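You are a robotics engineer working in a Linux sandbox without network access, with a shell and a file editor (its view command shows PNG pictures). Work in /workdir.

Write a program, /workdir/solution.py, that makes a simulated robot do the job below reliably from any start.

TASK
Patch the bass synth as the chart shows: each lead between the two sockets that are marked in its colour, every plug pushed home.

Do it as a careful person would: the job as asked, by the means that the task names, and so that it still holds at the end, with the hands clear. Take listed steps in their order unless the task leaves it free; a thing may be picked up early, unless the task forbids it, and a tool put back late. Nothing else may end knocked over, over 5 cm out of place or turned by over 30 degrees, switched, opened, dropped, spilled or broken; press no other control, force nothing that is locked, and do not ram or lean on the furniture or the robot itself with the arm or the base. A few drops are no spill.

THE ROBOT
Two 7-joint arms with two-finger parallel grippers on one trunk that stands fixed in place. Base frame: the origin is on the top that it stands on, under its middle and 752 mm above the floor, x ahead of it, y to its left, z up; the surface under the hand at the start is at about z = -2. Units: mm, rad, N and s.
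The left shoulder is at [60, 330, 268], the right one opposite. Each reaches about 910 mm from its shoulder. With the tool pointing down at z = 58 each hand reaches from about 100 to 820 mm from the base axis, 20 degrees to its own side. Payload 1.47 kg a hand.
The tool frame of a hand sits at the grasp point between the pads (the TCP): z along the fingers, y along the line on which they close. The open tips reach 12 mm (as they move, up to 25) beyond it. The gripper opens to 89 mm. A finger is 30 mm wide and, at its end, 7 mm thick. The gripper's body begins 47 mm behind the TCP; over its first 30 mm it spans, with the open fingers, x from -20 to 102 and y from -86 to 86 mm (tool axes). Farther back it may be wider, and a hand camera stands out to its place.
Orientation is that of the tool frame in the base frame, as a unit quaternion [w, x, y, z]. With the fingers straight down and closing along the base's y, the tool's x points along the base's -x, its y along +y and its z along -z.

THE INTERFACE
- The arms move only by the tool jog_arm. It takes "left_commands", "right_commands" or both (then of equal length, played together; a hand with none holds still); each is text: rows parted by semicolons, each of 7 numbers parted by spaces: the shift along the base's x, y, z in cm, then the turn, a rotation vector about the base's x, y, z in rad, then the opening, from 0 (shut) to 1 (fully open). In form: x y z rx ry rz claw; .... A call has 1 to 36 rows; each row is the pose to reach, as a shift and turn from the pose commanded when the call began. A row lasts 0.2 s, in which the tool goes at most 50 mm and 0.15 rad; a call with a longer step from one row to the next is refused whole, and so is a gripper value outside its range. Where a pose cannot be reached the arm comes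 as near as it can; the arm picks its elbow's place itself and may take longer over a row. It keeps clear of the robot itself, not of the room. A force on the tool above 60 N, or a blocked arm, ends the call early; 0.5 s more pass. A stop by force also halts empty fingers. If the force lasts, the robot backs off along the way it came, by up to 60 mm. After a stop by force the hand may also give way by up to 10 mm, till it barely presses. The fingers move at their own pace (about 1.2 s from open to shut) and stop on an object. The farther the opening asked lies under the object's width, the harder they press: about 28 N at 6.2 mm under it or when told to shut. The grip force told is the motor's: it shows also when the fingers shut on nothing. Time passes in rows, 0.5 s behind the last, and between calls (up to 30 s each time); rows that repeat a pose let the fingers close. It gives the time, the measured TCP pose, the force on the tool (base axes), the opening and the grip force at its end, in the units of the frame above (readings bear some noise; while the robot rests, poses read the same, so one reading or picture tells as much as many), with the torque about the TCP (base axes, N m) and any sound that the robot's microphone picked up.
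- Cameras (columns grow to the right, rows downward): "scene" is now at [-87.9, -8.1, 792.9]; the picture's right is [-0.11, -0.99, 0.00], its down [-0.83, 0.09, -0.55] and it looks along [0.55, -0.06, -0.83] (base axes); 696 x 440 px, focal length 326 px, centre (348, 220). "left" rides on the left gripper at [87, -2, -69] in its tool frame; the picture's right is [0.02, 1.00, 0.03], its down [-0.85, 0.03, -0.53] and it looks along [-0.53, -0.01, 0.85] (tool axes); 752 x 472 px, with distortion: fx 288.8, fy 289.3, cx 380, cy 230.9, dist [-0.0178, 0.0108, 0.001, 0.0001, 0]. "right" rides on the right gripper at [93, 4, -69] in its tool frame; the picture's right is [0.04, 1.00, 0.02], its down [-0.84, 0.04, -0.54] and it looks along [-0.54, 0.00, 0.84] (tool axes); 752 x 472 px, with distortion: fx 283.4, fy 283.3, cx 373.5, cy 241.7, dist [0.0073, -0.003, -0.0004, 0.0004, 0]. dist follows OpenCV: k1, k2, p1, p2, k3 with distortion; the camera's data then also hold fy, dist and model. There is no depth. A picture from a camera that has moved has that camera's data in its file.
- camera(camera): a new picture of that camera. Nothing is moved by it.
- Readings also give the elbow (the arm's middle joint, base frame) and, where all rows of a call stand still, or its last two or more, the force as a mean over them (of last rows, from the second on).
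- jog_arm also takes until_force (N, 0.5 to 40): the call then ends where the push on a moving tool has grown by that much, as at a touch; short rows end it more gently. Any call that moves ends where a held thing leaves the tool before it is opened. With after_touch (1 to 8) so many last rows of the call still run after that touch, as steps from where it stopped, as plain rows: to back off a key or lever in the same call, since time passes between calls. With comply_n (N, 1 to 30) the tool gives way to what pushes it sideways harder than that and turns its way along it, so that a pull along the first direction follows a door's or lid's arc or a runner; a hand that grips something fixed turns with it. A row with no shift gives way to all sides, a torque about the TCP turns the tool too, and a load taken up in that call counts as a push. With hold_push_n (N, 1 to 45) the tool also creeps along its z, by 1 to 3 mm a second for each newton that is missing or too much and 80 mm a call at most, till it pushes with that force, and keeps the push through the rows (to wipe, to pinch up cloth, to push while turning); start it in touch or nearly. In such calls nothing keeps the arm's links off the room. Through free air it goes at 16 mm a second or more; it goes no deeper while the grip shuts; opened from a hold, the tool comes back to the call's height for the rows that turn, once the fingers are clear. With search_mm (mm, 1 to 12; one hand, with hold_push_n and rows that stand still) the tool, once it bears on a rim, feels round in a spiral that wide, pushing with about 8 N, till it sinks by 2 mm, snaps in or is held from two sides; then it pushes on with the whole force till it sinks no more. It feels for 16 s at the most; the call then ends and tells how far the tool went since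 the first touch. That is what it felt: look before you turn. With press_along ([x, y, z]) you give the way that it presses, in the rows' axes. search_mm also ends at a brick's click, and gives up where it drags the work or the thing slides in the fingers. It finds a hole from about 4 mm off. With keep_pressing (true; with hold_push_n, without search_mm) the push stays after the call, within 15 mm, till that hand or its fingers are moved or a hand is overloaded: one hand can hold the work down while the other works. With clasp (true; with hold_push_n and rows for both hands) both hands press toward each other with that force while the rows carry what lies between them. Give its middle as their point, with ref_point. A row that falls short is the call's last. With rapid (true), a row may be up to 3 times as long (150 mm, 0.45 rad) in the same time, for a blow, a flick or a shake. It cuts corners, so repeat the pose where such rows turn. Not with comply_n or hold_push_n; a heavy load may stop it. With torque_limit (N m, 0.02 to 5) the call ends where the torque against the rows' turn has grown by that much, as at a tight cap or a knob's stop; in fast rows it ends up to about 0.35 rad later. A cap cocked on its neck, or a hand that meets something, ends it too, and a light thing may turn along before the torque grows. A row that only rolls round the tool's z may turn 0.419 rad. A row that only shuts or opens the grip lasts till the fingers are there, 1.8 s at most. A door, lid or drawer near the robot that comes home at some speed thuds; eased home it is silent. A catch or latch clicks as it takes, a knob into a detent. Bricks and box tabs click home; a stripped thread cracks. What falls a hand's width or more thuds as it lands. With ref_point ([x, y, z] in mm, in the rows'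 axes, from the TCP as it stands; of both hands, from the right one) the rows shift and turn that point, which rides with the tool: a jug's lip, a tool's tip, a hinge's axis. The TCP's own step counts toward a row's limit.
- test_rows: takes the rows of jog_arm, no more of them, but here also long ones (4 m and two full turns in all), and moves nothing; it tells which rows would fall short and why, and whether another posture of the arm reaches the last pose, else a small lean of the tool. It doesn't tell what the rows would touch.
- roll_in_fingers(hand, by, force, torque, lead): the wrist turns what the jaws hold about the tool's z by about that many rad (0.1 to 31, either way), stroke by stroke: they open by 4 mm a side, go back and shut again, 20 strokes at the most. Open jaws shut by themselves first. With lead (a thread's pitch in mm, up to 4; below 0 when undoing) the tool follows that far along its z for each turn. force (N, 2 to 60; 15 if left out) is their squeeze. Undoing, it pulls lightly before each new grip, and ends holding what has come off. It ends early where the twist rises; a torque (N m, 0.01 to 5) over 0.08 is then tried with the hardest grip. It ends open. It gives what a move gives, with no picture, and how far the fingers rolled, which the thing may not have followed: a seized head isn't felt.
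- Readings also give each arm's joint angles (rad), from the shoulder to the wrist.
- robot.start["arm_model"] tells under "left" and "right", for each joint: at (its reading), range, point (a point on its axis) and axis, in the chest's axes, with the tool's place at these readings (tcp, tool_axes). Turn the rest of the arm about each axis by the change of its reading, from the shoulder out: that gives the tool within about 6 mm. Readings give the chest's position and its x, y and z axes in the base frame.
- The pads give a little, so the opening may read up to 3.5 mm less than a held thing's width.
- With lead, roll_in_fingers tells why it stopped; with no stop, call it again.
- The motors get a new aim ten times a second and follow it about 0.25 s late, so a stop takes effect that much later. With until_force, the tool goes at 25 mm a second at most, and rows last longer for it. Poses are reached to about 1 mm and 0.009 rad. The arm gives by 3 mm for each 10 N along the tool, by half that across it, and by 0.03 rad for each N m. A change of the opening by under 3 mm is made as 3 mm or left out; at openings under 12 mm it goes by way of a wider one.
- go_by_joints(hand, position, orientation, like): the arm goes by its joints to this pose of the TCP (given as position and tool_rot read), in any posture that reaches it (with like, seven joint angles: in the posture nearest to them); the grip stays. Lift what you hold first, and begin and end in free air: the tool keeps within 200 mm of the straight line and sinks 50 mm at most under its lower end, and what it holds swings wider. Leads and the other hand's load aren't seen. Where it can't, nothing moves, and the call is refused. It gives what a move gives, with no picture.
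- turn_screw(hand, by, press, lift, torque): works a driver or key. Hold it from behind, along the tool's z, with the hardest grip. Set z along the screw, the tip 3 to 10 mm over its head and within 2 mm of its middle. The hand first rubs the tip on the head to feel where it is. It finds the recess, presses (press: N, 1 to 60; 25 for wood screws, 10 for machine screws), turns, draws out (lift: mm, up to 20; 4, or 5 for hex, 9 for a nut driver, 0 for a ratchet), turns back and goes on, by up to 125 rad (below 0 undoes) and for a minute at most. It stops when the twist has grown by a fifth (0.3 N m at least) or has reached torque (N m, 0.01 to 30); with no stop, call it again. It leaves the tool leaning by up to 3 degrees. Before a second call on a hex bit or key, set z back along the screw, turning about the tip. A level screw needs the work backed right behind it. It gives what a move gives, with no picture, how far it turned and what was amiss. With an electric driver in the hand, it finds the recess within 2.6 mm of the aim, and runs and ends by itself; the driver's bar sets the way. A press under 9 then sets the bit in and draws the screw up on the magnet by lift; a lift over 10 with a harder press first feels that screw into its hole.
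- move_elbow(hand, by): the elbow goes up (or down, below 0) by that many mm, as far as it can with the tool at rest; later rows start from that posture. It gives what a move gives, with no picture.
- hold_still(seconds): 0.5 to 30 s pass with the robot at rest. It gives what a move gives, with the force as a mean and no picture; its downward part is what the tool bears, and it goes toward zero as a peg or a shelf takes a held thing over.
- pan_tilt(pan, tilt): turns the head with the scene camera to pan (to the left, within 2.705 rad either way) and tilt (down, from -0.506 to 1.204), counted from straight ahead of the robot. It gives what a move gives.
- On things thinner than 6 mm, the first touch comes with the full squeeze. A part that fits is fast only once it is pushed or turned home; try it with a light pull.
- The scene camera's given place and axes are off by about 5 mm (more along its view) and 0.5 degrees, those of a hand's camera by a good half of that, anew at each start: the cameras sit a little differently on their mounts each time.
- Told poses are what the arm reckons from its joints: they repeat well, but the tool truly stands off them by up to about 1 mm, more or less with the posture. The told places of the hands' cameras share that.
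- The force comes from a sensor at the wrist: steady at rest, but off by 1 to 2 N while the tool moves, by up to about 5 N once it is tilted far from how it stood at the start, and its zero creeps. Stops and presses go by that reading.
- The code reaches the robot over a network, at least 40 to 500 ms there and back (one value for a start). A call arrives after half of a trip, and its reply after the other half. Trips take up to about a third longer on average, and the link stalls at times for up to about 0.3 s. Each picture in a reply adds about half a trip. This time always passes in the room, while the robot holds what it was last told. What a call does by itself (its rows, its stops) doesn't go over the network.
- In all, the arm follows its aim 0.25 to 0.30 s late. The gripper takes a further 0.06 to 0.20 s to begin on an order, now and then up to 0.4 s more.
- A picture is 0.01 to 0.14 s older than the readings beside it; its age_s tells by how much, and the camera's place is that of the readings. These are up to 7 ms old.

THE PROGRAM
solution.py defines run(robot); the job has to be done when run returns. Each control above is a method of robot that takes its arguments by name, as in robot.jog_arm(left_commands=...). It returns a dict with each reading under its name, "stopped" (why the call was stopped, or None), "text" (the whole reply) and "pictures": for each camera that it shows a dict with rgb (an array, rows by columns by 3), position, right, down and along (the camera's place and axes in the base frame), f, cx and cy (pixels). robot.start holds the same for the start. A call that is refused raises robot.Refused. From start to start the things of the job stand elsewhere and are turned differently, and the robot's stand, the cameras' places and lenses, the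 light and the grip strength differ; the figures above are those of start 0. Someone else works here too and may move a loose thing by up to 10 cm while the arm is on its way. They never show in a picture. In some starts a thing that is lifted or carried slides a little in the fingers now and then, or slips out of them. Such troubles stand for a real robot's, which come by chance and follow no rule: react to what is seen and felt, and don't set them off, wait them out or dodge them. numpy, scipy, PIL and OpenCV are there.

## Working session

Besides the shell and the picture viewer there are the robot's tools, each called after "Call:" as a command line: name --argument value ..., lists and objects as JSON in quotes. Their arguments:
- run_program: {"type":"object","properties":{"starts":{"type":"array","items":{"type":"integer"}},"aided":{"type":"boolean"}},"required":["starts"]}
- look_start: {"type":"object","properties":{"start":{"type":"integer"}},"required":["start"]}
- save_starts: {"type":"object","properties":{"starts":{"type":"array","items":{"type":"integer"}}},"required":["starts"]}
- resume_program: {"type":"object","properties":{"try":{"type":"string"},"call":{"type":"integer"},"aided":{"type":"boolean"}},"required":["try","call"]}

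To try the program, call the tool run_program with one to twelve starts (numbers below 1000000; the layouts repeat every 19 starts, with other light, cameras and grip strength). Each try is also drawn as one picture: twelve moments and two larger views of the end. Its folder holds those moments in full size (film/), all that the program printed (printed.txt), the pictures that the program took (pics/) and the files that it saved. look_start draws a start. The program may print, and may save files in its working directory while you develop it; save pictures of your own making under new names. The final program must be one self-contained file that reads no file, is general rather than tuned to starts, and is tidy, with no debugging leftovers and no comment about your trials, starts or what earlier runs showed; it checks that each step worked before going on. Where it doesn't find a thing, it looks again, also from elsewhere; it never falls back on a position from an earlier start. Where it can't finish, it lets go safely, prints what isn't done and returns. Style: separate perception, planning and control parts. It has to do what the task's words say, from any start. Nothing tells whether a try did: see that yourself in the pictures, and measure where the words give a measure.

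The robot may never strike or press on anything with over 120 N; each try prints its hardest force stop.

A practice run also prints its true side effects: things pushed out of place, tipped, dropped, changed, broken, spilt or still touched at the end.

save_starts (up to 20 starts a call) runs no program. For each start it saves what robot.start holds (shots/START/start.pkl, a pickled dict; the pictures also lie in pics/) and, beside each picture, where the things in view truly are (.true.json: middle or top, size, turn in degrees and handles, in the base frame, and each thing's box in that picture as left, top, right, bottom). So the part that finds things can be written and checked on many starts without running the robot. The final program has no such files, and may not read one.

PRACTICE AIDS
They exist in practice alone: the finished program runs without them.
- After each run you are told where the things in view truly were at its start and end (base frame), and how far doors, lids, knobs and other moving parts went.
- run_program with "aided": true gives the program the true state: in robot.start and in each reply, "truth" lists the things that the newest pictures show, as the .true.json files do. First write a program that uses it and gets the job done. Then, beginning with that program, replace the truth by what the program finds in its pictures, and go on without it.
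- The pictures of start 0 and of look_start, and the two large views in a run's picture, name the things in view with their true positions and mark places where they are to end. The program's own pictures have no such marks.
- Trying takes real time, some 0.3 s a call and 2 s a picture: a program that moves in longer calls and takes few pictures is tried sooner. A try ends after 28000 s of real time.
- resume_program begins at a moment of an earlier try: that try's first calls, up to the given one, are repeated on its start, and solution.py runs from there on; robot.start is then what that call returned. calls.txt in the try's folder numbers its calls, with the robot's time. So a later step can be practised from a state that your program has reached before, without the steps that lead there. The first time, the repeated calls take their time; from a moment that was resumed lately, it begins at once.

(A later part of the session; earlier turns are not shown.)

```bash
cd /workdir && cat src/11_panel.py src/12_chart.py
```

```text
def find_synth(view, z):
    """A rough pose of the synth from its two rows of bright rings, taken to lie at height z."""
    step = 1.5
    grid = level_grid(np.array([500.0, 0.0, z]), 480, step)
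    white = view.sample(view.white, grid)
    radius = step * np.hypot(*np.mgrid[-10:11, -10:11])
    disc, rim = (cv2.filter2D(white, -1, k / k.sum()) for k in (radius < 8.5, abs(radius - 13) < 1.5))
    response = (disc - rim) / (disc + rim + 30)
    response *= cv2.erode(view.sample(view.open, grid), np.ones((9, 9), np.uint8))
    spots = grid[tuple(peaks(response, 0.12, 8)[:80].T)][:, :2]
    if len(spots) < 12:
        return None

    def sample(layer, points):
        return read_pixels(layer, (points[..., 1::-1] - grid[0, 0, 1::-1]) / step)

    tree, best, best_score = cKDTree(spots), None, 0.0
    rings = SOCKET_VU @ [1, 1j]
    for a, b in itertools.permutations(spots @ [1, 1j], 2):
        factor = (b - a) / (rings[3] - rings[0])
        if not 0.82 < abs(factor) < 1.2:
            continue
        for first in range(4):
            guess = a + (rings - rings[first]) * factor
            miss, nearest = tree.query(np.c_[guess.real, guess.imag])
            hit = miss < 5
            if hit.sum() < 11 or not (hit[[0, 7]].any() and hit[[6, 13]].any()):
                continue
            slope, offset = np.polyfit(rings[hit], spots[nearest[hit]] @ [1, 1j], 1)
            synth = Synth(np.array([offset.real, offset.imag, z]), np.angle(slope, deg=True), abs(slope))
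            rear = np.median(sample(white, synth.point([[-135, u] for u in range(-120, 121, 10)])))
            knobs = sample(disc, view.at_height(view.pixel(synth.point(KNOB_VU, 12)), z))
            score = sample(response, synth.point(SOCKET_VU)).sum()
            if score > best_score and np.median(knobs) > 1.8 * rear:
                best, best_score = synth, score
    return best


def measure_rings(view, synth):
    """The pixels of the middles of those socket rings that show whole, by socket index."""
    spokes = heading(np.arange(0, 360, 10))
    radii = synth.scale * np.arange(6.0, 12.6, 0.1)
    found = {}
    for index, centre in enumerate(synth.point(SOCKET_VU)):
        near = level_grid(centre, 9, 1.0).reshape(-1, 1, 3)
        inner, outer = (view.sample(view.white, near + r * synth.scale * spokes).mean(1) for r in (7, 11.5))
        centre = near[np.argmax(inner - outer), 0]
        for _ in range(3):
            points = centre + spokes[:, None] * radii[:, None]
            fall = -ndimage.gaussian_filter1d(view.sample(view.white, points), 5, axis=1, order=1, mode="nearest")
            edge = radii[fall.argmax(1)]
            design = np.c_[spokes[:, :2], np.ones(len(spokes))]
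            fit = np.linalg.lstsq(design, edge, rcond=None)[0]
            centre = centre + [fit[0], fit[1], 0]
        is_round = np.std(edge - design @ fit) < 0.35 and abs(fit[2] / synth.scale - RING_RADIUS) < 1
        if is_round and view.sample(view.open, points).min() > 0.5:
            found[index] = view.pixel(centre)
    return found


def fit_survey(views, synth):
    """Solve for the synth's pose and scale together with the hand cameras' seats."""
    calibrations = {side: Calibration() for side in SIDES}
    spread = np.array([3.0, 3.0, 3.0, 0.3, 0.3, 0.3])
    for _ in range(2):
        seen = [(view, rings) for view in views if len(rings := measure_rings(view, synth)) >= 6]
        if any(sum(view.side == side for view, _ in seen) < 3 for side in SIDES):
            raise Setback("the sockets did not show in enough pictures")

        def errors(x):
            points = Synth(x[:3], x[3], x[4]).point(SOCKET_VU)
            seats = dict(zip(SIDES, x[5:17].reshape(2, 6)))
            parts = [seat / spread for seat in seats.values()] + [x[17:] / 0.4]
            for (view, rings), sag in zip(seen, x[17:].reshape(-1, 3)):
                camera = Calibration(seats[view.side]).correct(view.told).shifted(sag)
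                parts.append((view.pixel(points[list(rings)], camera) - list(rings.values())).ravel() / 0.2)
            return np.concatenate(parts)

        start = np.r_[synth.origin, synth.yaw, synth.scale, np.zeros(12 + 3 * len(seen))]
        x = least_squares(errors, least_squares(errors, start, x_scale="jac").x, loss="soft_l1", x_scale="jac").x
        synth = Synth(x[:3], x[3], x[4])
        for side, seat in zip(SIDES, x[5:17].reshape(2, 6)):
            own = [view for view, _ in seen if view.side == side]
            calibrations[side] = Calibration(seat, white_balance(own, synth))
        for view in views:
            view.calibrate(calibrations[view.side])
    return synth, calibrations


def white_balance(views, synth):
    """Channel gains that make the sockets' rings grey."""
    points = synth.point(SOCKET_VU)[:, None] + 6.5 * synth.scale * heading(np.arange(0, 360, 30))
    colours = np.concatenate([np.stack([view.sample(view.rgb[..., k], points).ravel() for k in range(3)], 1)
                              for view in views])
    colours = colours[(colours.max(1) < 245) & (colours.min(1) > 70)]
    if len(colours) < 20:
        return np.ones(3)
    return np.median(colours.mean(1, keepdims=True) / colours, 0)


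@dataclass
class Chart:
    """The chart's board (x to its right, y up, z out of its face) and each colour's sockets."""
    frame: Pose
    pitch: float
    patch: dict

    def distance(self, points):
        local = self.frame.to_local(points)
        beside = corner_distance(abs(local[..., 0]) - 4.5 * self.pitch, local[..., 1] - 4.7 * self.pitch)
        return corner_distance(beside, local[..., 2])


def find_chart_dots(view):
    """The pixels of the chart's 14 socket dots in the order of SOCKETS, from an upright picture."""
    paper = cv2.morphologyEx(cv2.blur(view.white, (3, 3)), cv2.MORPH_CLOSE, np.ones((41, 41), np.uint8))
    ink = (view.white < 0.72 * paper) & (view.open > 0)
    thickness = cv2.distanceTransform(ink.astype(np.uint8), cv2.DIST_L2, cv2.DIST_MASK_PRECISE)
    spokes = heading(np.arange(0, 360, 15))[:, :2]
    dots = []
    for row, col in peaks(cv2.GaussianBlur(thickness, (0, 0), 1), 1.7, 9):
        around = np.array([col, row]) + spokes * (max(thickness[row, col], 5) + 5)
        blank = (read_pixels(view.white, around) > 0.6 * paper[row, col])
        blank &= read_pixels(view.saturation, around) < 0.35
        solid = view.saturation[row, col] > 0.5 and thickness[row, col] > 3.5
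        hole = view.value[row, col] < 0.4 * paper[row, col] and thickness[row, col] < 9
        if blank.mean() > 0.6 and paper[row, col] > 70 and (solid or hole):
            dots.append((col, row, solid))
    if len(dots) < 14:
        return None
    dots, solid = np.array(dots, float)[:, :2], np.array(dots)[:, 2] > 0
    tree, rows = cKDTree(dots), set()
    for a, b in itertools.permutations(dots, 2):
        span = b - a
        if span[0] < max(100, 1.2 * abs(span[1])):
            continue
        for depth_ratio in np.geomspace(0.6, 1.66, 15):
            share = np.arange(7) / (np.arange(7) + depth_ratio * np.arange(6, -1, -1))
            miss, nearest = tree.query(a + share[:, None] * span)
            if miss.max() < 5 and solid[nearest].sum() >= 4:
                rows.add(tuple(nearest))
    plan = np.array(SOCKETS, float)[:, ::-1]
    for upper, lower in itertools.permutations(rows, 2):
        grid = dots[list(upper + lower)]
        if not set(upper) & set(lower) and grid[:7, 1].mean() < grid[7:, 1].mean():
            fitted = cv2.perspectiveTransform(plan[None], cv2.findHomography(plan, grid)[0])[0]
            if norm(fitted - grid).max() < 3.5:
                return fitted
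    return None


def read_patch(view, dots):
    """Each colour's pair of sockets, or None if the dots don't pair up."""
    inside = dots[:, None] + 3 * heading(np.arange(0, 360, 45))[:, :2]
    patch = {}
    for colour in HUES:
        shown = view.hue_match(colour) * (view.saturation > 0.45) * (view.chroma > 35)
        marked = np.flatnonzero(read_pixels(shown, inside).mean(1) > 0.5)
        if len(marked):
            patch[colour] = [SOCKETS[k] for k in marked]
    return patch if patch and all(len(pair) == 2 for pair in patch.values()) else None


def read_chart(views):
    """The chart, once two pictures from different places agree on it."""
    seen = [(view, dots, read_patch(view, dots)) for view in views if (dots := find_chart_dots(view)) is not None]
    for (one, dots, patch), (other, other_dots, other_patch) in itertools.combinations(seen, 2):
        if patch and patch == other_patch and norm(one.camera.p - other.camera.p) > 50:
            points = np.array([triangulate([one, other], pair) for pair in zip(dots, other_dots)])
            design = [[1, col - 3, 0.5 - row] for row, col in SOCKETS]
            origin, right, up = np.linalg.lstsq(design, points, rcond=None)[0]
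            out = unit(np.cross(right, up))
            return Chart(Pose(origin, np.c_[unit(right), np.cross(out, unit(right)), out]), norm(right), patch)
    return None
```

```bash
cd /workdir && cat src/20_kin.py src/30_arm.py src/40_survey.py exp/dbg.py exp/e5.py tl.py
```

```text
# ------------------------------------------------------------------ planning

class Kinematics:
    """One arm's joints; all methods take many postures at once."""

    LINK_RADII = np.repeat([65.0, 65.0, 60.0, 55.0, 52.0, 45.0, 72.0], 4)

    def __init__(self, model, chest):
        self.rest = np.array(model["at"])
        self.low, self.high = np.array(model["range"]).T
        self.points = chest.to_base(np.array(model["point"]))
        self.axes = unit(model["axis"]) @ chest.R.T
        tool_axes = Rotation.from_matrix(np.array(model["tool_axes"]).T).as_matrix()
        self.tool = Pose(chest.to_base(np.array(model["tcp"])), chest.R @ tool_axes)

    def forward(self, q):
        """TCP positions, tool axes, and the points and axes of the joints."""
        R, t = np.tile(np.eye(3), (len(q), 1, 1)), np.zeros((len(q), 3))
        points, axes = [], []
        for angle, point, axis in zip((q - self.rest).T, self.points, self.axes):
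            points.append(R @ point + t)
            axes.append(R @ axis)
            R = R @ Rotation.from_rotvec(angle[:, None] * axis).as_matrix()
            t = points[-1] - R @ point
        return R @ self.tool.p + t, R @ self.tool.R, np.stack(points, 1), np.stack(axes, 1)

    def solve(self, poses, q, rounds=40):
        """Postures near q that reach the poses with the elbow up, and whether each does."""
        goal_p, goal_R = np.array([pose.p for pose in poses]), np.array([pose.R for pose in poses])
        for left in range(rounds, 0, -1):
            p, R, points, axes = self.forward(q)
            error = np.c_[(goal_p - p) / 300, rotvec(goal_R @ R.transpose(0, 2, 1))]
            effect = np.concatenate([np.cross(axes, p[:, None] - points) / 300, axes], 2)
            crowded = np.maximum(q - self.high + 0.45, 0) + np.minimum(q - self.low - 0.45, 0)
            wish = (-0.6 * crowded - 0.1 * q * (np.arange(7) == 2)) * (left > 6)
            rest = error - np.einsum("nij,ni->nj", effect, wish)
            gram = effect.transpose(0, 2, 1) @ effect + 2e-3 * np.eye(6)
            step = wish + (effect @ np.linalg.solve(gram, rest[..., None]))[..., 0]
            step /= np.maximum(abs(step).max(1, keepdims=True) / 0.4, 1)
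            q = np.clip(q + step, self.low + 0.12, self.high - 0.12)
        return q, (norm(error) < 0.004) & (q[:, 3] > 0.6)

    def seeds(self, pose):
        swing = np.radians(azimuth(pose.p - 200 * pose.R[:, 2] - self.points[0])) * self.axes[0, 2]
        return [[swing, 0.2, 0, 1.9, roll, 1.1, spin] for roll in (-0.7, 0.7) for spin in (-2.2, 0, 2.2)]

    def links(self, q):
        """Centres of the balls of LINK_RADII that cover the arm."""
        _, R, points, axes = self.forward(q)
        shoulder, upper, elbow, wrist, flange = (points[:, k] for k in (0, 2, 3, 5, 6))
        along = np.einsum("ni,ni->n", elbow - wrist, axes[:, 4])[:, None] * axes[:, 4]
        chain = [(2 * shoulder + upper) / 3, upper, elbow, wrist + 0.7 * along, wrist, flange - 97 * R[..., 2], flange]
        pairs = list(zip(chain, chain[1:])) + [(wrist, wrist)]
        return np.stack([a + (b - a) * share for a, b in pairs for share in (0.25, 0.5, 0.75, 1)], 1)

    def strain(self, q):
        """How awkward postures are: near a joint's end, stretched, or with the elbow swung aside."""
        room = np.minimum(q - self.low, self.high - q).min(-1)
        return 4 * np.maximum(0.4 - room, 0) + 2 * np.maximum(1 - q[..., 3], 0) + 0.6 * q[..., 2] ** 2


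def joint_distance(a, b):
    return norm((a - b) * [1, 1, 1, 1, 0.7, 0.7, 0.7])


def hand_points(opening, coarse=False):
    """Points all over the hand's surface, densest on the fingers."""
    points = []
    for block in hand_parts(opening):
        spacing = 35 if coarse else 5 if block[..., 2].max() > 0 else 12
        ticks = [np.linspace(0, 1, 2 + int(norm(np.diff(block, axis=k)).max() / spacing)) for k in range(3)]
        shares = np.array([s for s in itertools.product(*ticks) if 0 in s or 1 in s])
        weights = np.stack([1 - shares, shares], -1)
        points.append(np.einsum("ni,nj,nk,ijkd->nd", *weights.transpose(1, 0, 2), block))
    return np.concatenate(points)


HAND_OUTLINE = hand_points(50, coarse=True)
ABOVE_CORDS = 170.0


@dataclass
class World:
    """What is known of the work place."""
    table: float
    synth: Synth = None
    chart: Chart = None
    filled: dict = field(default_factory=dict)
    home: set = field(default_factory=set)

    @property
    def scale(self):
        return self.synth.scale

    def floor(self, points):
        """Height of the table or the panel, whichever lies under the points."""
        return np.where(self.synth.outside(points) < 0, self.synth.origin[2], self.table)

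    def distance(self, points):
        """Distance from the synth, its knobs, the plugs standing in it and the chart."""
        synth, scale = self.synth, self.scale
        local = synth.frame.to_local(points)
        outside = synth.outside(points)
        cheeks = np.maximum(outside, scale * (CASE_HALF - CHEEK_WIDTH) - abs(local[..., 1]))
        least = np.minimum(corner_distance(outside, local[..., 2] + 5),
                           corner_distance(cheeks, local[..., 2] - scale * CHEEK_RISE))
        plugs = SOCKET_VU[[SOCKETS.index(name) for name in self.filled]]
        for places, radius, height in ((KNOB_VU, KNOB_RADIUS + 3, KNOB_HEIGHT + 3),
                                       (plugs, BARREL_RADIUS, BARREL + SLEEVE)):
            if len(places):
                level = cKDTree(places * scale).query(local[..., :2])[0] - radius * scale
                least = np.minimum(least, corner_distance(level, local[..., 2] - height * scale))
        if self.chart is not None:
            least = np.minimum(least, self.chart.distance(points) - 12)
        return least

    def headroom(self, points):
        """Distance from all that a hand in passing keeps clear of, arching cords included."""
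        least = np.minimum(self.distance(points), points[..., 2] - self.table - 30)
        if self.filled:
            over = points[..., 2] - self.table - (ABOVE_CORDS - 35)
            least = np.minimum(least, corner_distance(self.synth.outside(points) - 30, over))
        return least


@dataclass
class Course:
    """Poses that an arm can pass through in a row, with its postures at the two ends."""
    poses: list
    first: np.ndarray
    last: np.ndarray
    cost: float
    detail: object


class Planner:
    """Finds postures and ways for one arm."""

    def __init__(self, side, kinematics, world):
        self.sign, self.kinematics, self.world = SIDES[side], kinematics, world

    def arm_clearance(self, q):
        links = self.kinematics.links(q)
        distance = np.minimum(self.world.distance(links), links[..., 2] - self.world.table)
        return (distance - Kinematics.LINK_RADII).min(1)

    def courses(self, options):
        """All ways for the arm to follow the options, each (poses, cost, detail) with as many poses."""
        trials = [(option, seed) for option in options for seed in self.kinematics.seeds(option[0][-1])]
        if not trials:
            return []
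        q, postures, works = np.array([seed for _, seed in trials]), [], True
        for k in reversed(range(len(options[0][0]))):
            q, reached = self.kinematics.solve([option[0][k] for option, _ in trials], q, 14 if postures else 40)
            works = works & reached & (abs(q - postures[-1]).max(1) < 1.2 if postures else True)
            postures.append(q)
        clearance = np.min([self.arm_clearance(q) for q in postures], 0)
        effort = self.kinematics.strain(np.array(postures)).max(0) + 1.5 * ramp(clearance, 45, 5)
        found, known = [], set()
        for k in np.flatnonzero(works & (clearance > 5)):
            poses, cost, detail = trials[k][0]
            key = (id(poses), *np.round(postures[0][k] / 0.4))
            if key not in known:
                known.add(key)
                found.append(Course(poses, postures[-1][k], postures[0][k], cost + effort[k], detail))
        return found

    def sweep(self, start, end):
        """The least clearance on the way between two postures, and where the TCP passes."""
        q = np.linspace(start, end, 16)
        p, R, _, _ = self.kinematics.forward(q)
        hand = self.world.headroom(HAND_OUTLINE @ R.transpose(0, 2, 1) + p[:, None]).min(1)
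        clearance = np.minimum(hand, self.arm_clearance(q))
        wanted = np.minimum(20, np.minimum(clearance[0] - 3 + np.arange(16), clearance[-1] + 12 - np.arange(16)))
        return (clearance - wanted).min(), p

    def route(self, start, end, tether=None):
        """Postures to pass between two others, or None; a tether (point, length) limits the way."""
        shares, lifts = np.array([0.0, 0.25, 0.5, 0.75, 1.0]), (0, 40, 90, 160)
        between = start + shares[:, None] * (end - start)
        p, R, _, _ = self.kinematics.forward(between)
        routes = [[]]
        for lift, line in itertools.product(lifts, (p[0] + shares[:, None] * (p[-1] - p[0]), p)):
            q, reached = self.kinematics.solve([Pose(a + lift * Z, b) for a, b in zip(line, R)], between, 20)
            routes += [list(q[stops]) for stops in ([2], [1, 3], [1, 2, 3], [0, 2, 4]) if reached[stops].all()]
        for stops in sorted(routes, key=len):
            legs = [self.sweep(a, b) for a, b in zip([start] + stops, stops + [end])]
            taut = tether is not None and any(norm(path - tether[0]).max() > tether[1] for _, path in legs)
            if min(clearance for clearance, _ in legs) >= 0 and not taut:
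                return stops
        return None

    def viewpoints(self, target, distances, facings, tilts):
        """Poses that put the target amid the free part of the picture; earlier choices are preferred."""
        options = []
        for choice in itertools.product(enumerate(distances), enumerate(facings), enumerate(tilts)):
            ranks, (distance, facing, tilt) = zip(*choice)
            R = attitude(facing, tilt)
            pose = Pose(target - R @ [90 - 0.29 * distance, 0, 0.956 * distance - 69], R)
            if self.world.headroom(pose.to_base(HAND_OUTLINE)).min() > 20:
                options.append(([pose], 0.5 * sum(ranks), None))
        return self.courses(options)


# ------------------------------------------------------------------- control

class Arm:
    """Moves one arm and takes its pictures.  `aim` is the pose last commanded."""

    def __init__(self, robot, side, world):
        self.robot, self.side, self.sign = robot, side, SIDES[side]
        chest = Pose(np.array(robot.start["chest position"]), np.array(robot.start["chest axes"]).T)
        self.kinematics = Kinematics(robot.start["arm_model"][side], chest)
        self.planner = Planner(side, self.kinematics, world)
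        self.calibration = Calibration()
        self._note(robot.start)
        self.aim, self.opening, self.parked = self.pose, FULL_OPENING, False

    def _note(self, reply):
        w, x, y, z = reply[f"{self.side}_tool_rot"]
        self.pose = Pose(np.array(reply[f"{self.side}_position"]), Rotation.from_quat([x, y, z, w]).as_matrix())
        self.q = np.array(reply[f"{self.side}_joint angles"])
        self.force = np.array(reply[f"{self.side}_force"])
        self.width = reply[f"{self.side}_gripper_width"]
        self.stopped, self.text = reply["stopped"], reply["text"]
        self.parked = False

    def look(self):
        picture = self.robot.camera(camera=self.side)["pictures"][self.side]
        view = View(picture, self.side, self.pose, self.width)
        view.calibrate(self.calibration)
        return view

    def jog(self, *poses, opening=None, step=30.0, rest=0, **how):
        """Go straight through the poses and stay for `rest` rows; true if nothing cut the move short."""
        if opening is not None:
            self.opening = opening
        path = []
        for start, end in zip((self.aim,) + poses, poses or (self.aim,)):
            count = int(max(norm(end.p - start.p) / step, norm(rotvec(end.R @ start.R.T)) / 0.11)) + 1
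            path += [start.toward(end, (k + 1) / count) for k in range(count)]
        path += path[-1:] * rest
        for first in range(0, len(path), 36):
            part = path[first:first + 36]
            rows = [[*(pose.p - self.aim.p) / 10, *rotvec(pose.R @ self.aim.R.T), self.opening / FULL_OPENING]
                    for pose in part]
            text = "; ".join(" ".join(f"{value:.5f}" for value in row) for row in rows)
            self._note(self.robot.jog_arm(**{f"{self.side}_commands": text}, **how))
            if self.stopped or "out of reach" in self.text:
                self.aim = self.pose
                return False
            self.aim = part[-1]
        return True

    def move(self, *poses, **how):
        """Like jog, from free air: what the arm stands off its aim is made up for."""
        self.aim = self.pose
        return self.jog(*poses, **how)

    def grip(self, opening):
        self.jog(opening=opening)

    def swing(self, q, pose=None):
        """Go by the joints to a posture, and exactly to the pose if one is given."""
        if pose is None:
            p, R, _, _ = self.kinematics.forward(q[None])
            pose = Pose(p[0], R[0])
        x, y, z, w = Rotation.from_matrix(pose.R).as_quat().tolist()
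        try:
            self._note(self.robot.go_by_joints(hand=self.side, position=pose.p.tolist(),
                                               orientation=[w, x, y, z], like=q.tolist()))
        except self.robot.Refused:
            return False
        self.aim = self.pose
        return not self.stopped

    def travel(self, courses, tether=None):
        """Go to the beginning of the best of the courses that can be reached, and return that one."""
        for course in sorted(courses, key=lambda c: c.cost + 0.3 * joint_distance(c.first, self.q))[:8]:
            stops = self.planner.route(self.q, course.first, tether)
            if stops is not None and all(self.swing(q) for q in stops) and self.swing(course.first, course.poses[0]):
                return course
        raise Setback(f"the {self.side} arm found no way")

    def park(self):
        if not self.parked:
            spot = np.array([300.0, 560.0 * self.sign, 330.0])
            self.travel(self.planner.courses([([Pose(spot, attitude(facing, 0))], 0, None)
                                              for facing in range(0, 360, 45)]))
            self.parked = True


class Survey:
    """Finds the synth, reads the chart and calibrates the hand cameras."""

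    # Distance, facing (for the left hand; mirrored for the right) and tilt of the views of the panel.
    PANEL_VIEWS = [(230, -130, 35), (220, 165, -10), (240, 95, -18), (260, 80, 30), (240, 20, 35)]

    def __init__(self, robot, arms, world):
        self.robot, self.arms, self.world = robot, arms, world

    def run(self):
        world = self.world
        world.synth = self.spot_synth()
        near, far = sorted(self.arms, key=lambda arm: -arm.sign * world.synth.origin[1])
        far.park()
        chart_views = self.view_chart(near)
        panel_views = self.view_panel(near)
        near.park()
        panel_views += self.view_panel(far)
        rough = next(filter(None, (find_synth(view, world.synth.origin[2]) for view in panel_views)), world.synth)
        world.synth, calibrations = fit_survey(panel_views, rough)
        world.table = world.synth.origin[2] - CASE_HEIGHT * world.scale
        for arm in self.arms:
            arm.calibration = calibrations[arm.side]
        for view in chart_views:
            view.calibrate(near.calibration)
        world.chart = read_chart(chart_views) or world.chart
        return panel_views

    def spot_synth(self):
        z = self.world.table + CASE_HEIGHT
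        pictures = self.robot.start["pictures"]
        views = [View(pictures[arm.side], arm.side, arm.pose) for arm in self.arms] + [View(pictures["scene"])]
        for view in views:
            if synth := find_synth(view, z):
                return synth
        for pan in (0.0, 0.35, -0.35):
            self.robot.pan_tilt(pan=pan, tilt=0.9)
            for arm in self.arms:
                arm.move(arm.pose.shifted([0, 60 * arm.sign, 25]))
            scene = View(self.robot.camera(camera="scene")["pictures"]["scene"])
            for view in [scene] + [arm.look() for arm in self.arms]:
                if synth := find_synth(view, z):
                    return synth
        raise Setback("the synth was not found")

    def view_chart(self, arm):
        """Look behind the synth until two pictures agree on the chart."""
        behind = self.world.synth.point([-270, 0], 25)
        views = []
        for sideways, facing, distance in ((0, 175, 300), (0, 155, 320), (-1, 170, 360), (1, 170, 360), (-1, 150, 400)):
            target = behind * [1, 0.5, 1] + 90 * sideways * arm.sign * Y
            facings = -arm.sign * (facing - np.array([0, 8, 16]))
            try:
                arm.travel(arm.planner.viewpoints(target, [distance], facings, [58, 50]))
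            except Setback:
                continue
            views.append(arm.look())
            self.world.chart = read_chart(views)
            if self.world.chart:
                return views
        raise Setback("the chart could not be read")

    def view_panel(self, arm):
        views = []
        for distance, facing, tilt in self.PANEL_VIEWS:
            facings = arm.sign * (facing + np.array([0, -15, 15, -30, 30]))
            try:
                arm.travel(arm.planner.viewpoints(self.world.synth.origin, [distance, distance + 30], facings,
                                                  [tilt, tilt + 12, tilt - 12]))
            except Setback:
                continue
            views.append(arm.look())
        return views


# ---- development instrumentation (not part of the final program)
import pickle, time, sys, traceback
np.set_printoptions(suppress=True, precision=1, linewidth=200)
LOG = open("log.txt", "w")
def log(*a):
    print(*a, file=LOG, flush=True)
CALLS = [0]
class Spy:
    def __init__(s, robot):
        s._r = robot; s.start = robot.start; s.Refused = robot.Refused
    def __getattr__(s, name):
        def call(**k):
            CALLS[0] += 1
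            who = '<'.join(f.name for f in traceback.extract_stack()[-2:-6:-1] if f.name not in ('jog', 'move', '<genexpr>'))
            how = {a: b for a, b in k.items() if a not in ('left_commands', 'right_commands', 'hand', 'position', 'orientation', 'like')}
            try:
                r = getattr(s._r, name)(**k)
            except s.Refused as e:
                log(f'#{CALLS[0]}', who, 'REFUSED', e, np.array(k.get('position', [])), np.round(k.get('like', []), 2).tolist()); raise
            side = k.get('hand') or ('left' if 'left_commands' in k else 'right')
            if name != 'camera':
                extra = [l[:150] for l in r['text'].split('\n') if not l.startswith(('left_', 'right_', 'chest', 'head', 'time_s', 'left joints', 'right joints', 'truth'))]
                q = np.array(r[side + '_joint angles'])
                log(f'#{CALLS[0]}', r['time_s'], side[0], who, r[side + '_position'], 'F', r[side + '_force'], 'w', r[side + '_gripper_width'], 'q', q,
                    'dq %.2f' % abs(q - k['like']).max() if 'like' in k else '', how or '', extra or '')
            else:
                Spy.last = r
            return r
        return call
_look = Arm.look
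def look(self):
    v = _look(self); w = self.planner.world
    who = traceback.extract_stack()[-2].name
    v.name = f'v{CALLS[0]:04d}_{who}'
    pickle.dump(dict(pic=Spy.last['pictures'][self.side], side=self.side, tool=(self.pose.p, self.pose.R), width=self.width, seat=self.calibration.seat, gains=self.calibration.gains,
                     synth=w.synth and (w.synth.origin, w.synth.yaw, w.synth.scale), table=w.table, filled=dict(w.filled),
                     chart=w.chart and (w.chart.frame.p, w.chart.frame.R, w.chart.pitch, w.chart.patch), truth=Spy.last.get('truth')), open(v.name + '.pkl', 'wb'))
    log('   pic', v.name)
    return v
Arm.look = look
_run = run
def run(robot):
    t = time.time()
    _run(Spy(robot))
    print('real %.0f s, cpu %.0f s' % (time.time() - t, time.process_time()))
def run(robot):
    world = World(0.0)
    arms = [Arm(robot, side, world) for side in SIDES]
    Survey(robot, arms, world).run()
    print(world.synth, world.table, world.chart.frame.p, world.chart.pitch, [a.calibration for a in arms])
    log(world.chart.patch)
    for arm in sorted(arms,key=lambda a:a.parked):
        c=world.synth.point([-60,arm.sign*290],-62)
        for dx in (0,1):
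            arm.travel(arm.planner.viewpoints(c+np.array([0,arm.sign*(80*dx-40),0]),[360,330],arm.sign*np.array([90,110,70,130]),[17,8]))
            arm.look()
        c=world.synth.point([-220,arm.sign*330],-62); c[0]=255; c[1]=arm.sign*400
        arm.travel(arm.planner.courses([([Pose(c+Z*150,attitude(arm.sign*90,0)),Pose(c+Z*20,attitude(arm.sign*90,0))],0,None)]))
        arm.move(Pose(c+Z*34,attitude(arm.sign*90,0)),opening=14)
        arm.move(Pose(c+Z*16,attitude(arm.sign*90,0)),step=1.5,until_force=3)
        print('touch',arm.pose.p[2]-world.table)
        arm.move(arm.pose.shifted(Z*150))
        arm.park()
import pickle,cv2,numpy as np,sys
def tile(ims,cols,out,scale=1):
    h=max(i.shape[0] for i in ims); w=max(i.shape[1] for i in ims)
    ims=[np.pad(i,((0,h-i.shape[0]),(0,w-i.shape[1]),(0,0))) for i in ims]
    while len(ims)%cols: ims.append(np.zeros_like(ims[0]))
    im=np.vstack([np.hstack(ims[i:i+cols]) for i in range(0,len(ims),cols)])
    if scale!=1: im=cv2.resize(im,None,fx=scale,fy=scale,interpolation=cv2.INTER_CUBIC if scale>1 else cv2.INTER_AREA)
    cv2.imwrite(out,im[...,::-1])
def ld(f):
    return pickle.load(open(f,'rb'))['rgb'] if f.endswith('pkl') else cv2.imread(f)[...,::-1]
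if __name__=='__main__':
    ims=[]
    for f in sys.argv[3:]:
        i=ld(f).copy(); cv2.putText(i,f.split('/')[-1],(5,18),0,0.6,(255,0,255),2); ims.append(i)
    tile(ims,int(sys.argv[1]),'v/t.jpg',float(sys.argv[2]))
```

Call:
run_program --starts '[1,3,7,13,14,5]' --aided true

```text
start 1: the program crashed; ended at 47 s after 30 calls; force stops 0; side effects: none; picture: runs/011_start1/film.png
truly, at the start (base frame, mm): red patch lead middle [496.0, -439.0, -6.0]; red jack plug middle [377.0, -389.0, -2.0], turned -124.0 degrees; red jack plug middle [400.0, -355.0, -2.0], turned -126.0 degrees; yellow patch lead middle [512.0, -193.0, -6.0]; yellow jack plug middle [386.0, -225.0, -2.0], turned -88.0 degrees; yellow jack plug middle [384.0, -183.0, -2.0], turned -90.0 degrees; green patch lead middle [523.0, -294.0, -6.0]; green jack plug middle [395.0, -302.0, -2.0], turned -98.0 degrees; green jack plug middle [400.0, -261.0, -2.0], turned -100.0 degrees; blue patch lead middle [355.0, 409.0, -6.0]; blue jack plug middle [385.0, 284.0, -2.0], turned 2.0 degrees; blue jack plug middle [344.0, 282.0, -2.0], turned 0.0 degrees; orange patch lead middle [436.0, 420.0, -6.0]; orange jack plug middle [461.0, 293.0, -2.0], turned 0.0 degrees; orange jack plug middle [420.0, 293.0, -2.0], turned -2.0 degrees; purple patch lead middle [559.0, 393.0, -6.0]
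truly, at the end (base frame, mm): red patch lead middle [496.0, -439.0, -6.0]; red jack plug middle [377.0, -389.0, -2.0], turned -124.0 degrees; red jack plug middle [400.0, -355.0, -2.0], turned -126.0 degrees; yellow patch lead middle [512.0, -193.0, -6.0]; yellow jack plug middle [386.0, -225.0, -2.0], turned -88.0 degrees; yellow jack plug middle [384.0, -183.0, -2.0], turned -90.0 degrees; green patch lead middle [523.0, -294.0, -6.0]; green jack plug middle [395.0, -302.0, -2.0], turned -98.0 degrees; green jack plug middle [400.0, -261.0, -2.0], turned -100.0 degrees; blue patch lead middle [355.0, 409.0, -6.0]; blue jack plug middle [385.0, 284.0, -2.0], turned 2.0 degrees; blue jack plug middle [344.0, 282.0, -2.0], turned 0.0 degrees; orange patch lead middle [436.0, 420.0, -6.0]; orange jack plug middle [461.0, 293.0, -2.0], turned 0.0 degrees; orange jack plug middle [420.0, 293.0, -2.0], turned -2.0 degrees; purple patch lead middle [559.0, 393.0, -6.0]
Synth(origin=array([525.8,  33.2,  52.5]), yaw=np.float64(-10.069076127593465), scale=np.float64(0.9874088763021214)) -8.670895744893699 [240.2  40.1  71.2] 47.357741567582266 [Calibration(seat=array([-1.5,  0.9,  2.3, -0.2,  0.1,  0.3]), gains=array([1.1, 1. , 1. ], dtype=float32)), Calibration(seat=array([-1.1, -0.6, -2.1,  0.2,  0.1,  0.2]), gains=array([1., 1., 1.], dtype=float32))]
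Traceback (most recent call last):
  File "solution.py", line 891, in run
    _run(Spy(robot))
    ~~~~^^^^^^^^^^^^
  File "solution.py", line 840, in run
    arm.travel(arm.planner.courses([([Pose(c+Z*150,attitude(arm.sign*90,0)),Pose(c+Z*20,attitude(arm.sign*90,0))],0,None)]))
    ~~~~~~~~~~^^^^^^^^^^^^^^^^^^^^^^^^^^^^^^^^^^^^^^^^^^^^^^^^^^^^^^^^^^^^^^^^^^^^^^^^^^^^^^^^^^^^^^^^^^^^^^^^^^^^^^^^^^^^^^
  File "solution.py", line 745, in travel
    raise Setback(f"the {self.side} arm found no way")
<run_path>.Setback: the right arm found no way

start 3: the program crashed; ended at 19 s after 11 calls; force stops 0; side effects: none; picture: runs/011_start3/film.png
truly, at the start (base frame, mm): red patch lead middle [535.0, -410.0, 3.0]; red jack plug middle [431.0, -488.0, 6.0], turned -65.0 degrees; red jack plug middle [412.0, -451.0, 6.0], turned -67.0 degrees; yellow patch lead middle [538.0, -265.0, 5.0]; yellow jack plug middle [411.0, -293.0, 6.0], turned -91.0 degrees; yellow jack plug middle [411.0, -250.0, 6.0], turned -93.0 degrees; green patch lead middle [538.0, -315.0, 3.0]; green jack plug middle [429.0, -385.0, 6.0], turned -68.0 degrees; green jack plug middle [414.0, -348.0, 6.0], turned -68.0 degrees; blue patch lead middle [376.0, 340.0, 4.0]; blue jack plug middle [365.0, 211.0, 6.0], turned -16.0 degrees; blue jack plug middle [325.0, 222.0, 6.0], turned -17.0 degrees; orange patch lead middle [410.0, 335.0, 4.0]; orange jack plug middle [450.0, 211.0, 6.0], turned 6.0 degrees; orange jack plug middle [410.0, 207.0, 6.0], turned 6.0 degrees; purple patch lead middle [535.0, 353.0, 3.0]
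truly, at the end (base frame, mm): red patch lead middle [535.0, -410.0, 3.0]; red jack plug middle [431.0, -488.0, 6.0], turned -65.0 degrees; red jack plug middle [412.0, -451.0, 6.0], turned -67.0 degrees; yellow patch lead middle [538.0, -265.0, 5.0]; yellow jack plug middle [411.0, -293.0, 6.0], turned -91.0 degrees; yellow jack plug middle [411.0, -250.0, 6.0], turned -93.0 degrees; green patch lead middle [538.0, -315.0, 3.0]; green jack plug middle [429.0, -385.0, 6.0], turned -68.0 degrees; green jack plug middle [414.0, -348.0, 6.0], turned -68.0 degrees; blue patch lead middle [376.0, 340.0, 4.0]; blue jack plug middle [365.0, 211.0, 6.0], turned -16.0 degrees; blue jack plug middle [325.0, 222.0, 6.0], turned -17.0 degrees; orange patch lead middle [410.0, 335.0, 4.0]; orange jack plug middle [450.0, 211.0, 6.0], turned 6.0 degrees; orange jack plug middle [410.0, 207.0, 6.0], turned 6.0 degrees; purple patch lead middle [535.0, 353.0, 3.0]
Traceback (most recent call last):
  File "solution.py", line 891, in run
    _run(Spy(robot))
    ~~~~^^^^^^^^^^^^
  File "solution.py", line 831, in run
    Survey(robot, arms, world).run()
    ~~~~~~~~~~~~~~~~~~~~~~~~~~~~~~^^
  File "solution.py", line 769, in run
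    chart_views = self.view_chart(near)
  File "solution.py", line 815, in view_chart
    raise Setback("the chart could not be read")
<run_path>.Setback: the chart could not be read

start 7: the program crashed; ended at 48 s after 28 calls; force stops 0; side effects: none; picture: runs/011_start7/film.png
truly, at the start (base frame, mm): red patch lead middle [447.0, -612.0, 3.0]; red jack plug middle [324.0, -569.0, 7.0], turned -121.0 degrees; red jack plug middle [344.0, -534.0, 7.0], turned -122.0 degrees; yellow patch lead middle [459.0, -415.0, 3.0]; yellow jack plug middle [337.0, -371.0, 7.0], turned -123.0 degrees; yellow jack plug middle [357.0, -335.0, 7.0], turned -123.0 degrees; green patch lead middle [527.0, -461.0, 6.0]; green jack plug middle [409.0, -473.0, 7.0], turned -99.0 degrees; green jack plug middle [391.0, -456.0, 7.0], turned -86.0 degrees; blue patch lead middle [395.0, 244.0, 3.0]; blue jack plug middle [410.0, 115.0, 7.0], turned -5.0 degrees; blue jack plug middle [370.0, 118.0, 7.0], turned -6.0 degrees; orange patch lead middle [463.0, 239.0, 3.0]; orange jack plug middle [478.0, 109.0, 7.0], turned -5.0 degrees; orange jack plug middle [437.0, 112.0, 7.0], turned -6.0 degrees; purple patch lead middle [561.0, 257.0, 3.0]
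truly, at the end (base frame, mm): red patch lead middle [447.0, -612.0, 3.0]; red jack plug middle [324.0, -569.0, 7.0], turned -121.0 degrees; red jack plug middle [344.0, -534.0, 7.0], turned -122.0 degrees; yellow patch lead middle [459.0, -415.0, 3.0]; yellow jack plug middle [337.0, -371.0, 7.0], turned -123.0 degrees; yellow jack plug middle [357.0, -335.0, 7.0], turned -123.0 degrees; green patch lead middle [527.0, -461.0, 6.0]; green jack plug middle [409.0, -473.0, 7.0], turned -99.0 degrees; green jack plug middle [391.0, -456.0, 7.0], turned -86.0 degrees; blue patch lead middle [395.0, 244.0, 3.0]; blue jack plug middle [410.0, 115.0, 7.0], turned -5.0 degrees; blue jack plug middle [370.0, 118.0, 7.0], turned -6.0 degrees; orange patch lead middle [463.0, 239.0, 3.0]; orange jack plug middle [478.0, 109.0, 7.0], turned -5.0 degrees; orange jack plug middle [437.0, 112.0, 7.0], turned -6.0 degrees; purple patch lead middle [561.0, 257.0, 3.0]
Synth(origin=array([ 548.5, -130.9,   63.5]), yaw=np.float64(-4.150654149771383), scale=np.float64(1.0291721975764332)) -0.35642432331736984 [274.6  -8.9  81.2] 46.86661932809471 [Calibration(seat=array([-0.9, -0.8, -0.9,  0. ,  0.4,  0.2]), gains=array([1.1, 1. , 1. ], dtype=float32)), Calibration(seat=array([ 0.1,  3.2,  2.6, -0. , -0.1, -0. ]), gains=array([1., 1., 1.], dtype=float32))]
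Traceback (most recent call last):
  File "solution.py", line 891, in run
    _run(Spy(robot))
    ~~~~^^^^^^^^^^^^
  File "solution.py", line 840, in run
    arm.travel(arm.planner.courses([([Pose(c+Z*150,attitude(arm.sign*90,0)),Pose(c+Z*20,attitude(arm.sign*90,0))],0,None)]))
    ~~~~~~~~~~^^^^^^^^^^^^^^^^^^^^^^^^^^^^^^^^^^^^^^^^^^^^^^^^^^^^^^^^^^^^^^^^^^^^^^^^^^^^^^^^^^^^^^^^^^^^^^^^^^^^^^^^^^^^^^
  File "solution.py", line 745, in travel
    raise Setback(f"the {self.side} arm found no way")
<run_path>.Setback: the left arm found no way

start 13: the program crashed; ended at 19 s after 11 calls; force stops 0; side effects: none; picture: runs/011_start13/film.png
truly, at the start (base frame, mm): red patch lead middle [534.0, -420.0, 3.0]; red jack plug middle [424.0, -484.0, 6.0], turned -72.0 degrees; red jack plug middle [411.0, -445.0, 6.0], turned -73.0 degrees; yellow patch lead middle [624.0, -306.0, 4.0]; yellow jack plug middle [495.0, -315.0, 6.0], turned -102.0 degrees; yellow jack plug middle [508.0, -248.0, 6.0], turned -115.0 degrees; green patch lead middle [530.0, -316.0, 4.0]; green jack plug middle [404.0, -333.0, 6.0], turned -92.0 degrees; green jack plug middle [406.0, -293.0, 6.0], turned -92.0 degrees; blue patch lead middle [347.0, 316.0, 3.0]; blue jack plug middle [387.0, 195.0, 6.0], turned 6.0 degrees; blue jack plug middle [346.0, 191.0, 6.0], turned 5.0 degrees; orange patch lead middle [415.0, 324.0, 3.0]; orange jack plug middle [455.0, 203.0, 6.0], turned 6.0 degrees; orange jack plug middle [414.0, 198.0, 6.0], turned 5.0 degrees; purple patch lead middle [490.0, 336.0, 4.0]
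truly, at the end (base frame, mm): red patch lead middle [534.0, -420.0, 3.0]; red jack plug middle [424.0, -484.0, 6.0], turned -72.0 degrees; red jack plug middle [411.0, -445.0, 6.0], turned -73.0 degrees; yellow patch lead middle [624.0, -306.0, 4.0]; yellow jack plug middle [495.0, -315.0, 6.0], turned -102.0 degrees; yellow jack plug middle [508.0, -248.0, 6.0], turned -115.0 degrees; green patch lead middle [530.0, -316.0, 4.0]; green jack plug middle [404.0, -333.0, 6.0], turned -92.0 degrees; green jack plug middle [406.0, -293.0, 6.0], turned -92.0 degrees; blue patch lead middle [347.0, 316.0, 3.0]; blue jack plug middle [387.0, 195.0, 6.0], turned 6.0 degrees; blue jack plug middle [346.0, 191.0, 6.0], turned 5.0 degrees; orange patch lead middle [415.0, 324.0, 3.0]; orange jack plug middle [455.0, 203.0, 6.0], turned 6.0 degrees; orange jack plug middle [414.0, 198.0, 6.0], turned 5.0 degrees; purple patch lead middle [490.0, 336.0, 4.0]
Traceback (most recent call last):
  File "solution.py", line 891, in run
    _run(Spy(robot))
    ~~~~^^^^^^^^^^^^
  File "solution.py", line 831, in run
    Survey(robot, arms, world).run()
    ~~~~~~~~~~~~~~~~~~~~~~~~~~~~~~^^
  File "solution.py", line 769, in run
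    chart_views = self.view_chart(near)
  File "solution.py", line 815, in view_chart
    raise Setback("the chart could not be read")
<run_path>.Setback: the chart could not be read

start 14: the program crashed; ended at 61 s after 30 calls; force stops 0; side effects: none; picture: runs/011_start14/film.png
truly, at the start (base frame, mm): red patch lead middle [455.0, -397.0, 2.0]; red jack plug middle [329.0, -369.0, 6.0], turned -114.0 degrees; red jack plug middle [346.0, -331.0, 6.0], turned -116.0 degrees; yellow patch lead middle [577.0, -183.0, 4.0]; yellow jack plug middle [451.0, -208.0, 6.0], turned -91.0 degrees; yellow jack plug middle [452.0, -167.0, 6.0], turned -92.0 degrees; green patch lead middle [487.0, -165.0, 2.0]; green jack plug middle [363.0, -198.0, 6.0], turned -87.0 degrees; green jack plug middle [361.0, -156.0, 6.0], turned -88.0 degrees; blue patch lead middle [368.0, 459.0, 2.0]; blue jack plug middle [380.0, 331.0, 6.0], turned -7.0 degrees; blue jack plug middle [339.0, 336.0, 6.0], turned -8.0 degrees; orange patch lead middle [437.0, 436.0, 3.0]; orange jack plug middle [461.0, 310.0, 6.0], turned -1.0 degrees; orange jack plug middle [420.0, 311.0, 6.0], turned -2.0 degrees; purple patch lead middle [570.0, 447.0, 2.0]
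truly, at the end (base frame, mm): red patch lead middle [455.0, -397.0, 2.0]; red jack plug middle [329.0, -369.0, 6.0], turned -114.0 degrees; red jack plug middle [346.0, -331.0, 6.0], turned -116.0 degrees; yellow patch lead middle [577.0, -183.0, 4.0]; yellow jack plug middle [451.0, -208.0, 6.0], turned -91.0 degrees; yellow jack plug middle [452.0, -167.0, 6.0], turned -92.0 degrees; green patch lead middle [487.0, -165.0, 2.0]; green jack plug middle [363.0, -198.0, 6.0], turned -88.0 degrees; green jack plug middle [361.0, -156.0, 6.0], turned -88.0 degrees; blue patch lead middle [368.0, 459.0, 2.0]; blue jack plug middle [380.0, 331.0, 6.0], turned -7.0 degrees; blue jack plug middle [339.0, 336.0, 6.0], turned -8.0 degrees; orange patch lead middle [437.0, 436.0, 3.0]; orange jack plug middle [461.0, 310.0, 6.0], turned -1.0 degrees; orange jack plug middle [420.0, 311.0, 6.0], turned -2.0 degrees; purple patch lead middle [570.0, 447.0, 2.0]
Synth(origin=array([534.3,  72.4,  57.9]), yaw=np.float64(-5.371734231224918), scale=np.float64(0.9566794751501707)) -1.4098109416342766 [265.1 -31.   79.7] 47.500690612341266 [Calibration(seat=array([ 0.5,  0.4,  0.2,  0.1, -0.2,  0.2]), gains=array([1.1, 1. , 1. ], dtype=float32)), Calibration(seat=array([ 1.8,  1.2,  3.1, -0. ,  0.3, -0.1]), gains=array([1., 1., 1.], dtype=float32))]
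Traceback (most recent call last):
  File "solution.py", line 891, in run
    _run(Spy(robot))
    ~~~~^^^^^^^^^^^^
  File "solution.py", line 840, in run
    arm.travel(arm.planner.courses([([Pose(c+Z*150,attitude(arm.sign*90,0)),Pose(c+Z*20,attitude(arm.sign*90,0))],0,None)]))
    ~~~~~~~~~~^^^^^^^^^^^^^^^^^^^^^^^^^^^^^^^^^^^^^^^^^^^^^^^^^^^^^^^^^^^^^^^^^^^^^^^^^^^^^^^^^^^^^^^^^^^^^^^^^^^^^^^^^^^^^^
  File "solution.py", line 745, in travel
    raise Setback(f"the {self.side} arm found no way")
<run_path>.Setback: the right arm found no way

start 5: the program crashed; ended at 48 s after 30 calls; force stops 0; side effects: none; picture: runs/011_start5/film.png
truly, at the start (base frame, mm): red patch lead middle [554.0, -383.0, 4.0]; red jack plug middle [450.0, -460.0, 6.0], turned -62.0 degrees; red jack plug middle [431.0, -425.0, 6.0], turned -62.0 degrees; yellow patch lead middle [557.0, -276.0, 2.0]; yellow jack plug middle [426.0, -280.0, 6.0], turned -101.0 degrees; yellow jack plug middle [433.0, -240.0, 6.0], turned -102.0 degrees; green patch lead middle [555.0, -336.0, 5.0]; green jack plug middle [429.0, -373.0, 6.0], turned -86.0 degrees; green jack plug middle [426.0, -332.0, 6.0], turned -86.0 degrees; blue patch lead middle [322.0, 317.0, 2.0]; blue jack plug middle [374.0, 195.0, 6.0], turned 5.0 degrees; blue jack plug middle [330.0, 192.0, 6.0], turned 3.0 degrees; orange patch lead middle [404.0, 356.0, 2.0]; orange jack plug middle [443.0, 231.0, 6.0], turned 5.0 degrees; orange jack plug middle [401.0, 226.0, 6.0], turned 3.0 degrees; purple patch lead middle [456.0, 313.0, 7.0]
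truly, at the end (base frame, mm): red patch lead middle [554.0, -383.0, 4.0]; red jack plug middle [450.0, -460.0, 6.0], turned -62.0 degrees; red jack plug middle [431.0, -425.0, 6.0], turned -62.0 degrees; yellow patch lead middle [557.0, -276.0, 2.0]; yellow jack plug middle [426.0, -280.0, 6.0], turned -101.0 degrees; yellow jack plug middle [433.0, -240.0, 6.0], turned -102.0 degrees; green patch lead middle [555.0, -336.0, 5.0]; green jack plug middle [429.0, -373.0, 6.0], turned -86.0 degrees; green jack plug middle [426.0, -332.0, 6.0], turned -86.0 degrees; blue patch lead middle [322.0, 317.0, 2.0]; blue jack plug middle [374.0, 195.0, 6.0], turned 5.0 degrees; blue jack plug middle [330.0, 192.0, 6.0], turned 3.0 degrees; orange patch lead middle [404.0, 356.0, 2.0]; orange jack plug middle [443.0, 231.0, 6.0], turned 5.0 degrees; orange jack plug middle [401.0, 226.0, 6.0], turned 3.0 degrees; purple patch lead middle [456.0, 313.0, 7.0]
Synth(origin=array([548.8, -30. ,  63.5]), yaw=np.float64(1.9970191628360134), scale=np.float64(1.0432342267460832)) -1.1372799938522817 [255.2 -20.3  79.4] 47.34236682485522 [Calibration(seat=array([3.2, 0.4, 3.5, 0.1, 0. , 0. ]), gains=array([1.1, 1. , 0.9], dtype=float32)), Calibration(seat=array([-0.2,  1.9,  3.5, -0.3,  0.1,  0.3]), gains=array([1.1, 1. , 0.9], dtype=float32))]
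Traceback (most recent call last):
  File "solution.py", line 891, in run
    _run(Spy(robot))
    ~~~~^^^^^^^^^^^^
  File "solution.py", line 840, in run
    arm.travel(arm.planner.courses([([Pose(c+Z*150,attitude(arm.sign*90,0)),Pose(c+Z*20,attitude(arm.sign*90,0))],0,None)]))
    ~~~~~~~~~~^^^^^^^^^^^^^^^^^^^^^^^^^^^^^^^^^^^^^^^^^^^^^^^^^^^^^^^^^^^^^^^^^^^^^^^^^^^^^^^^^^^^^^^^^^^^^^^^^^^^^^^^^^^^^^
  File "solution.py", line 745, in travel
    raise Setback(f"the {self.side} arm found no way")
<run_path>.Setback: the left arm found no way
```

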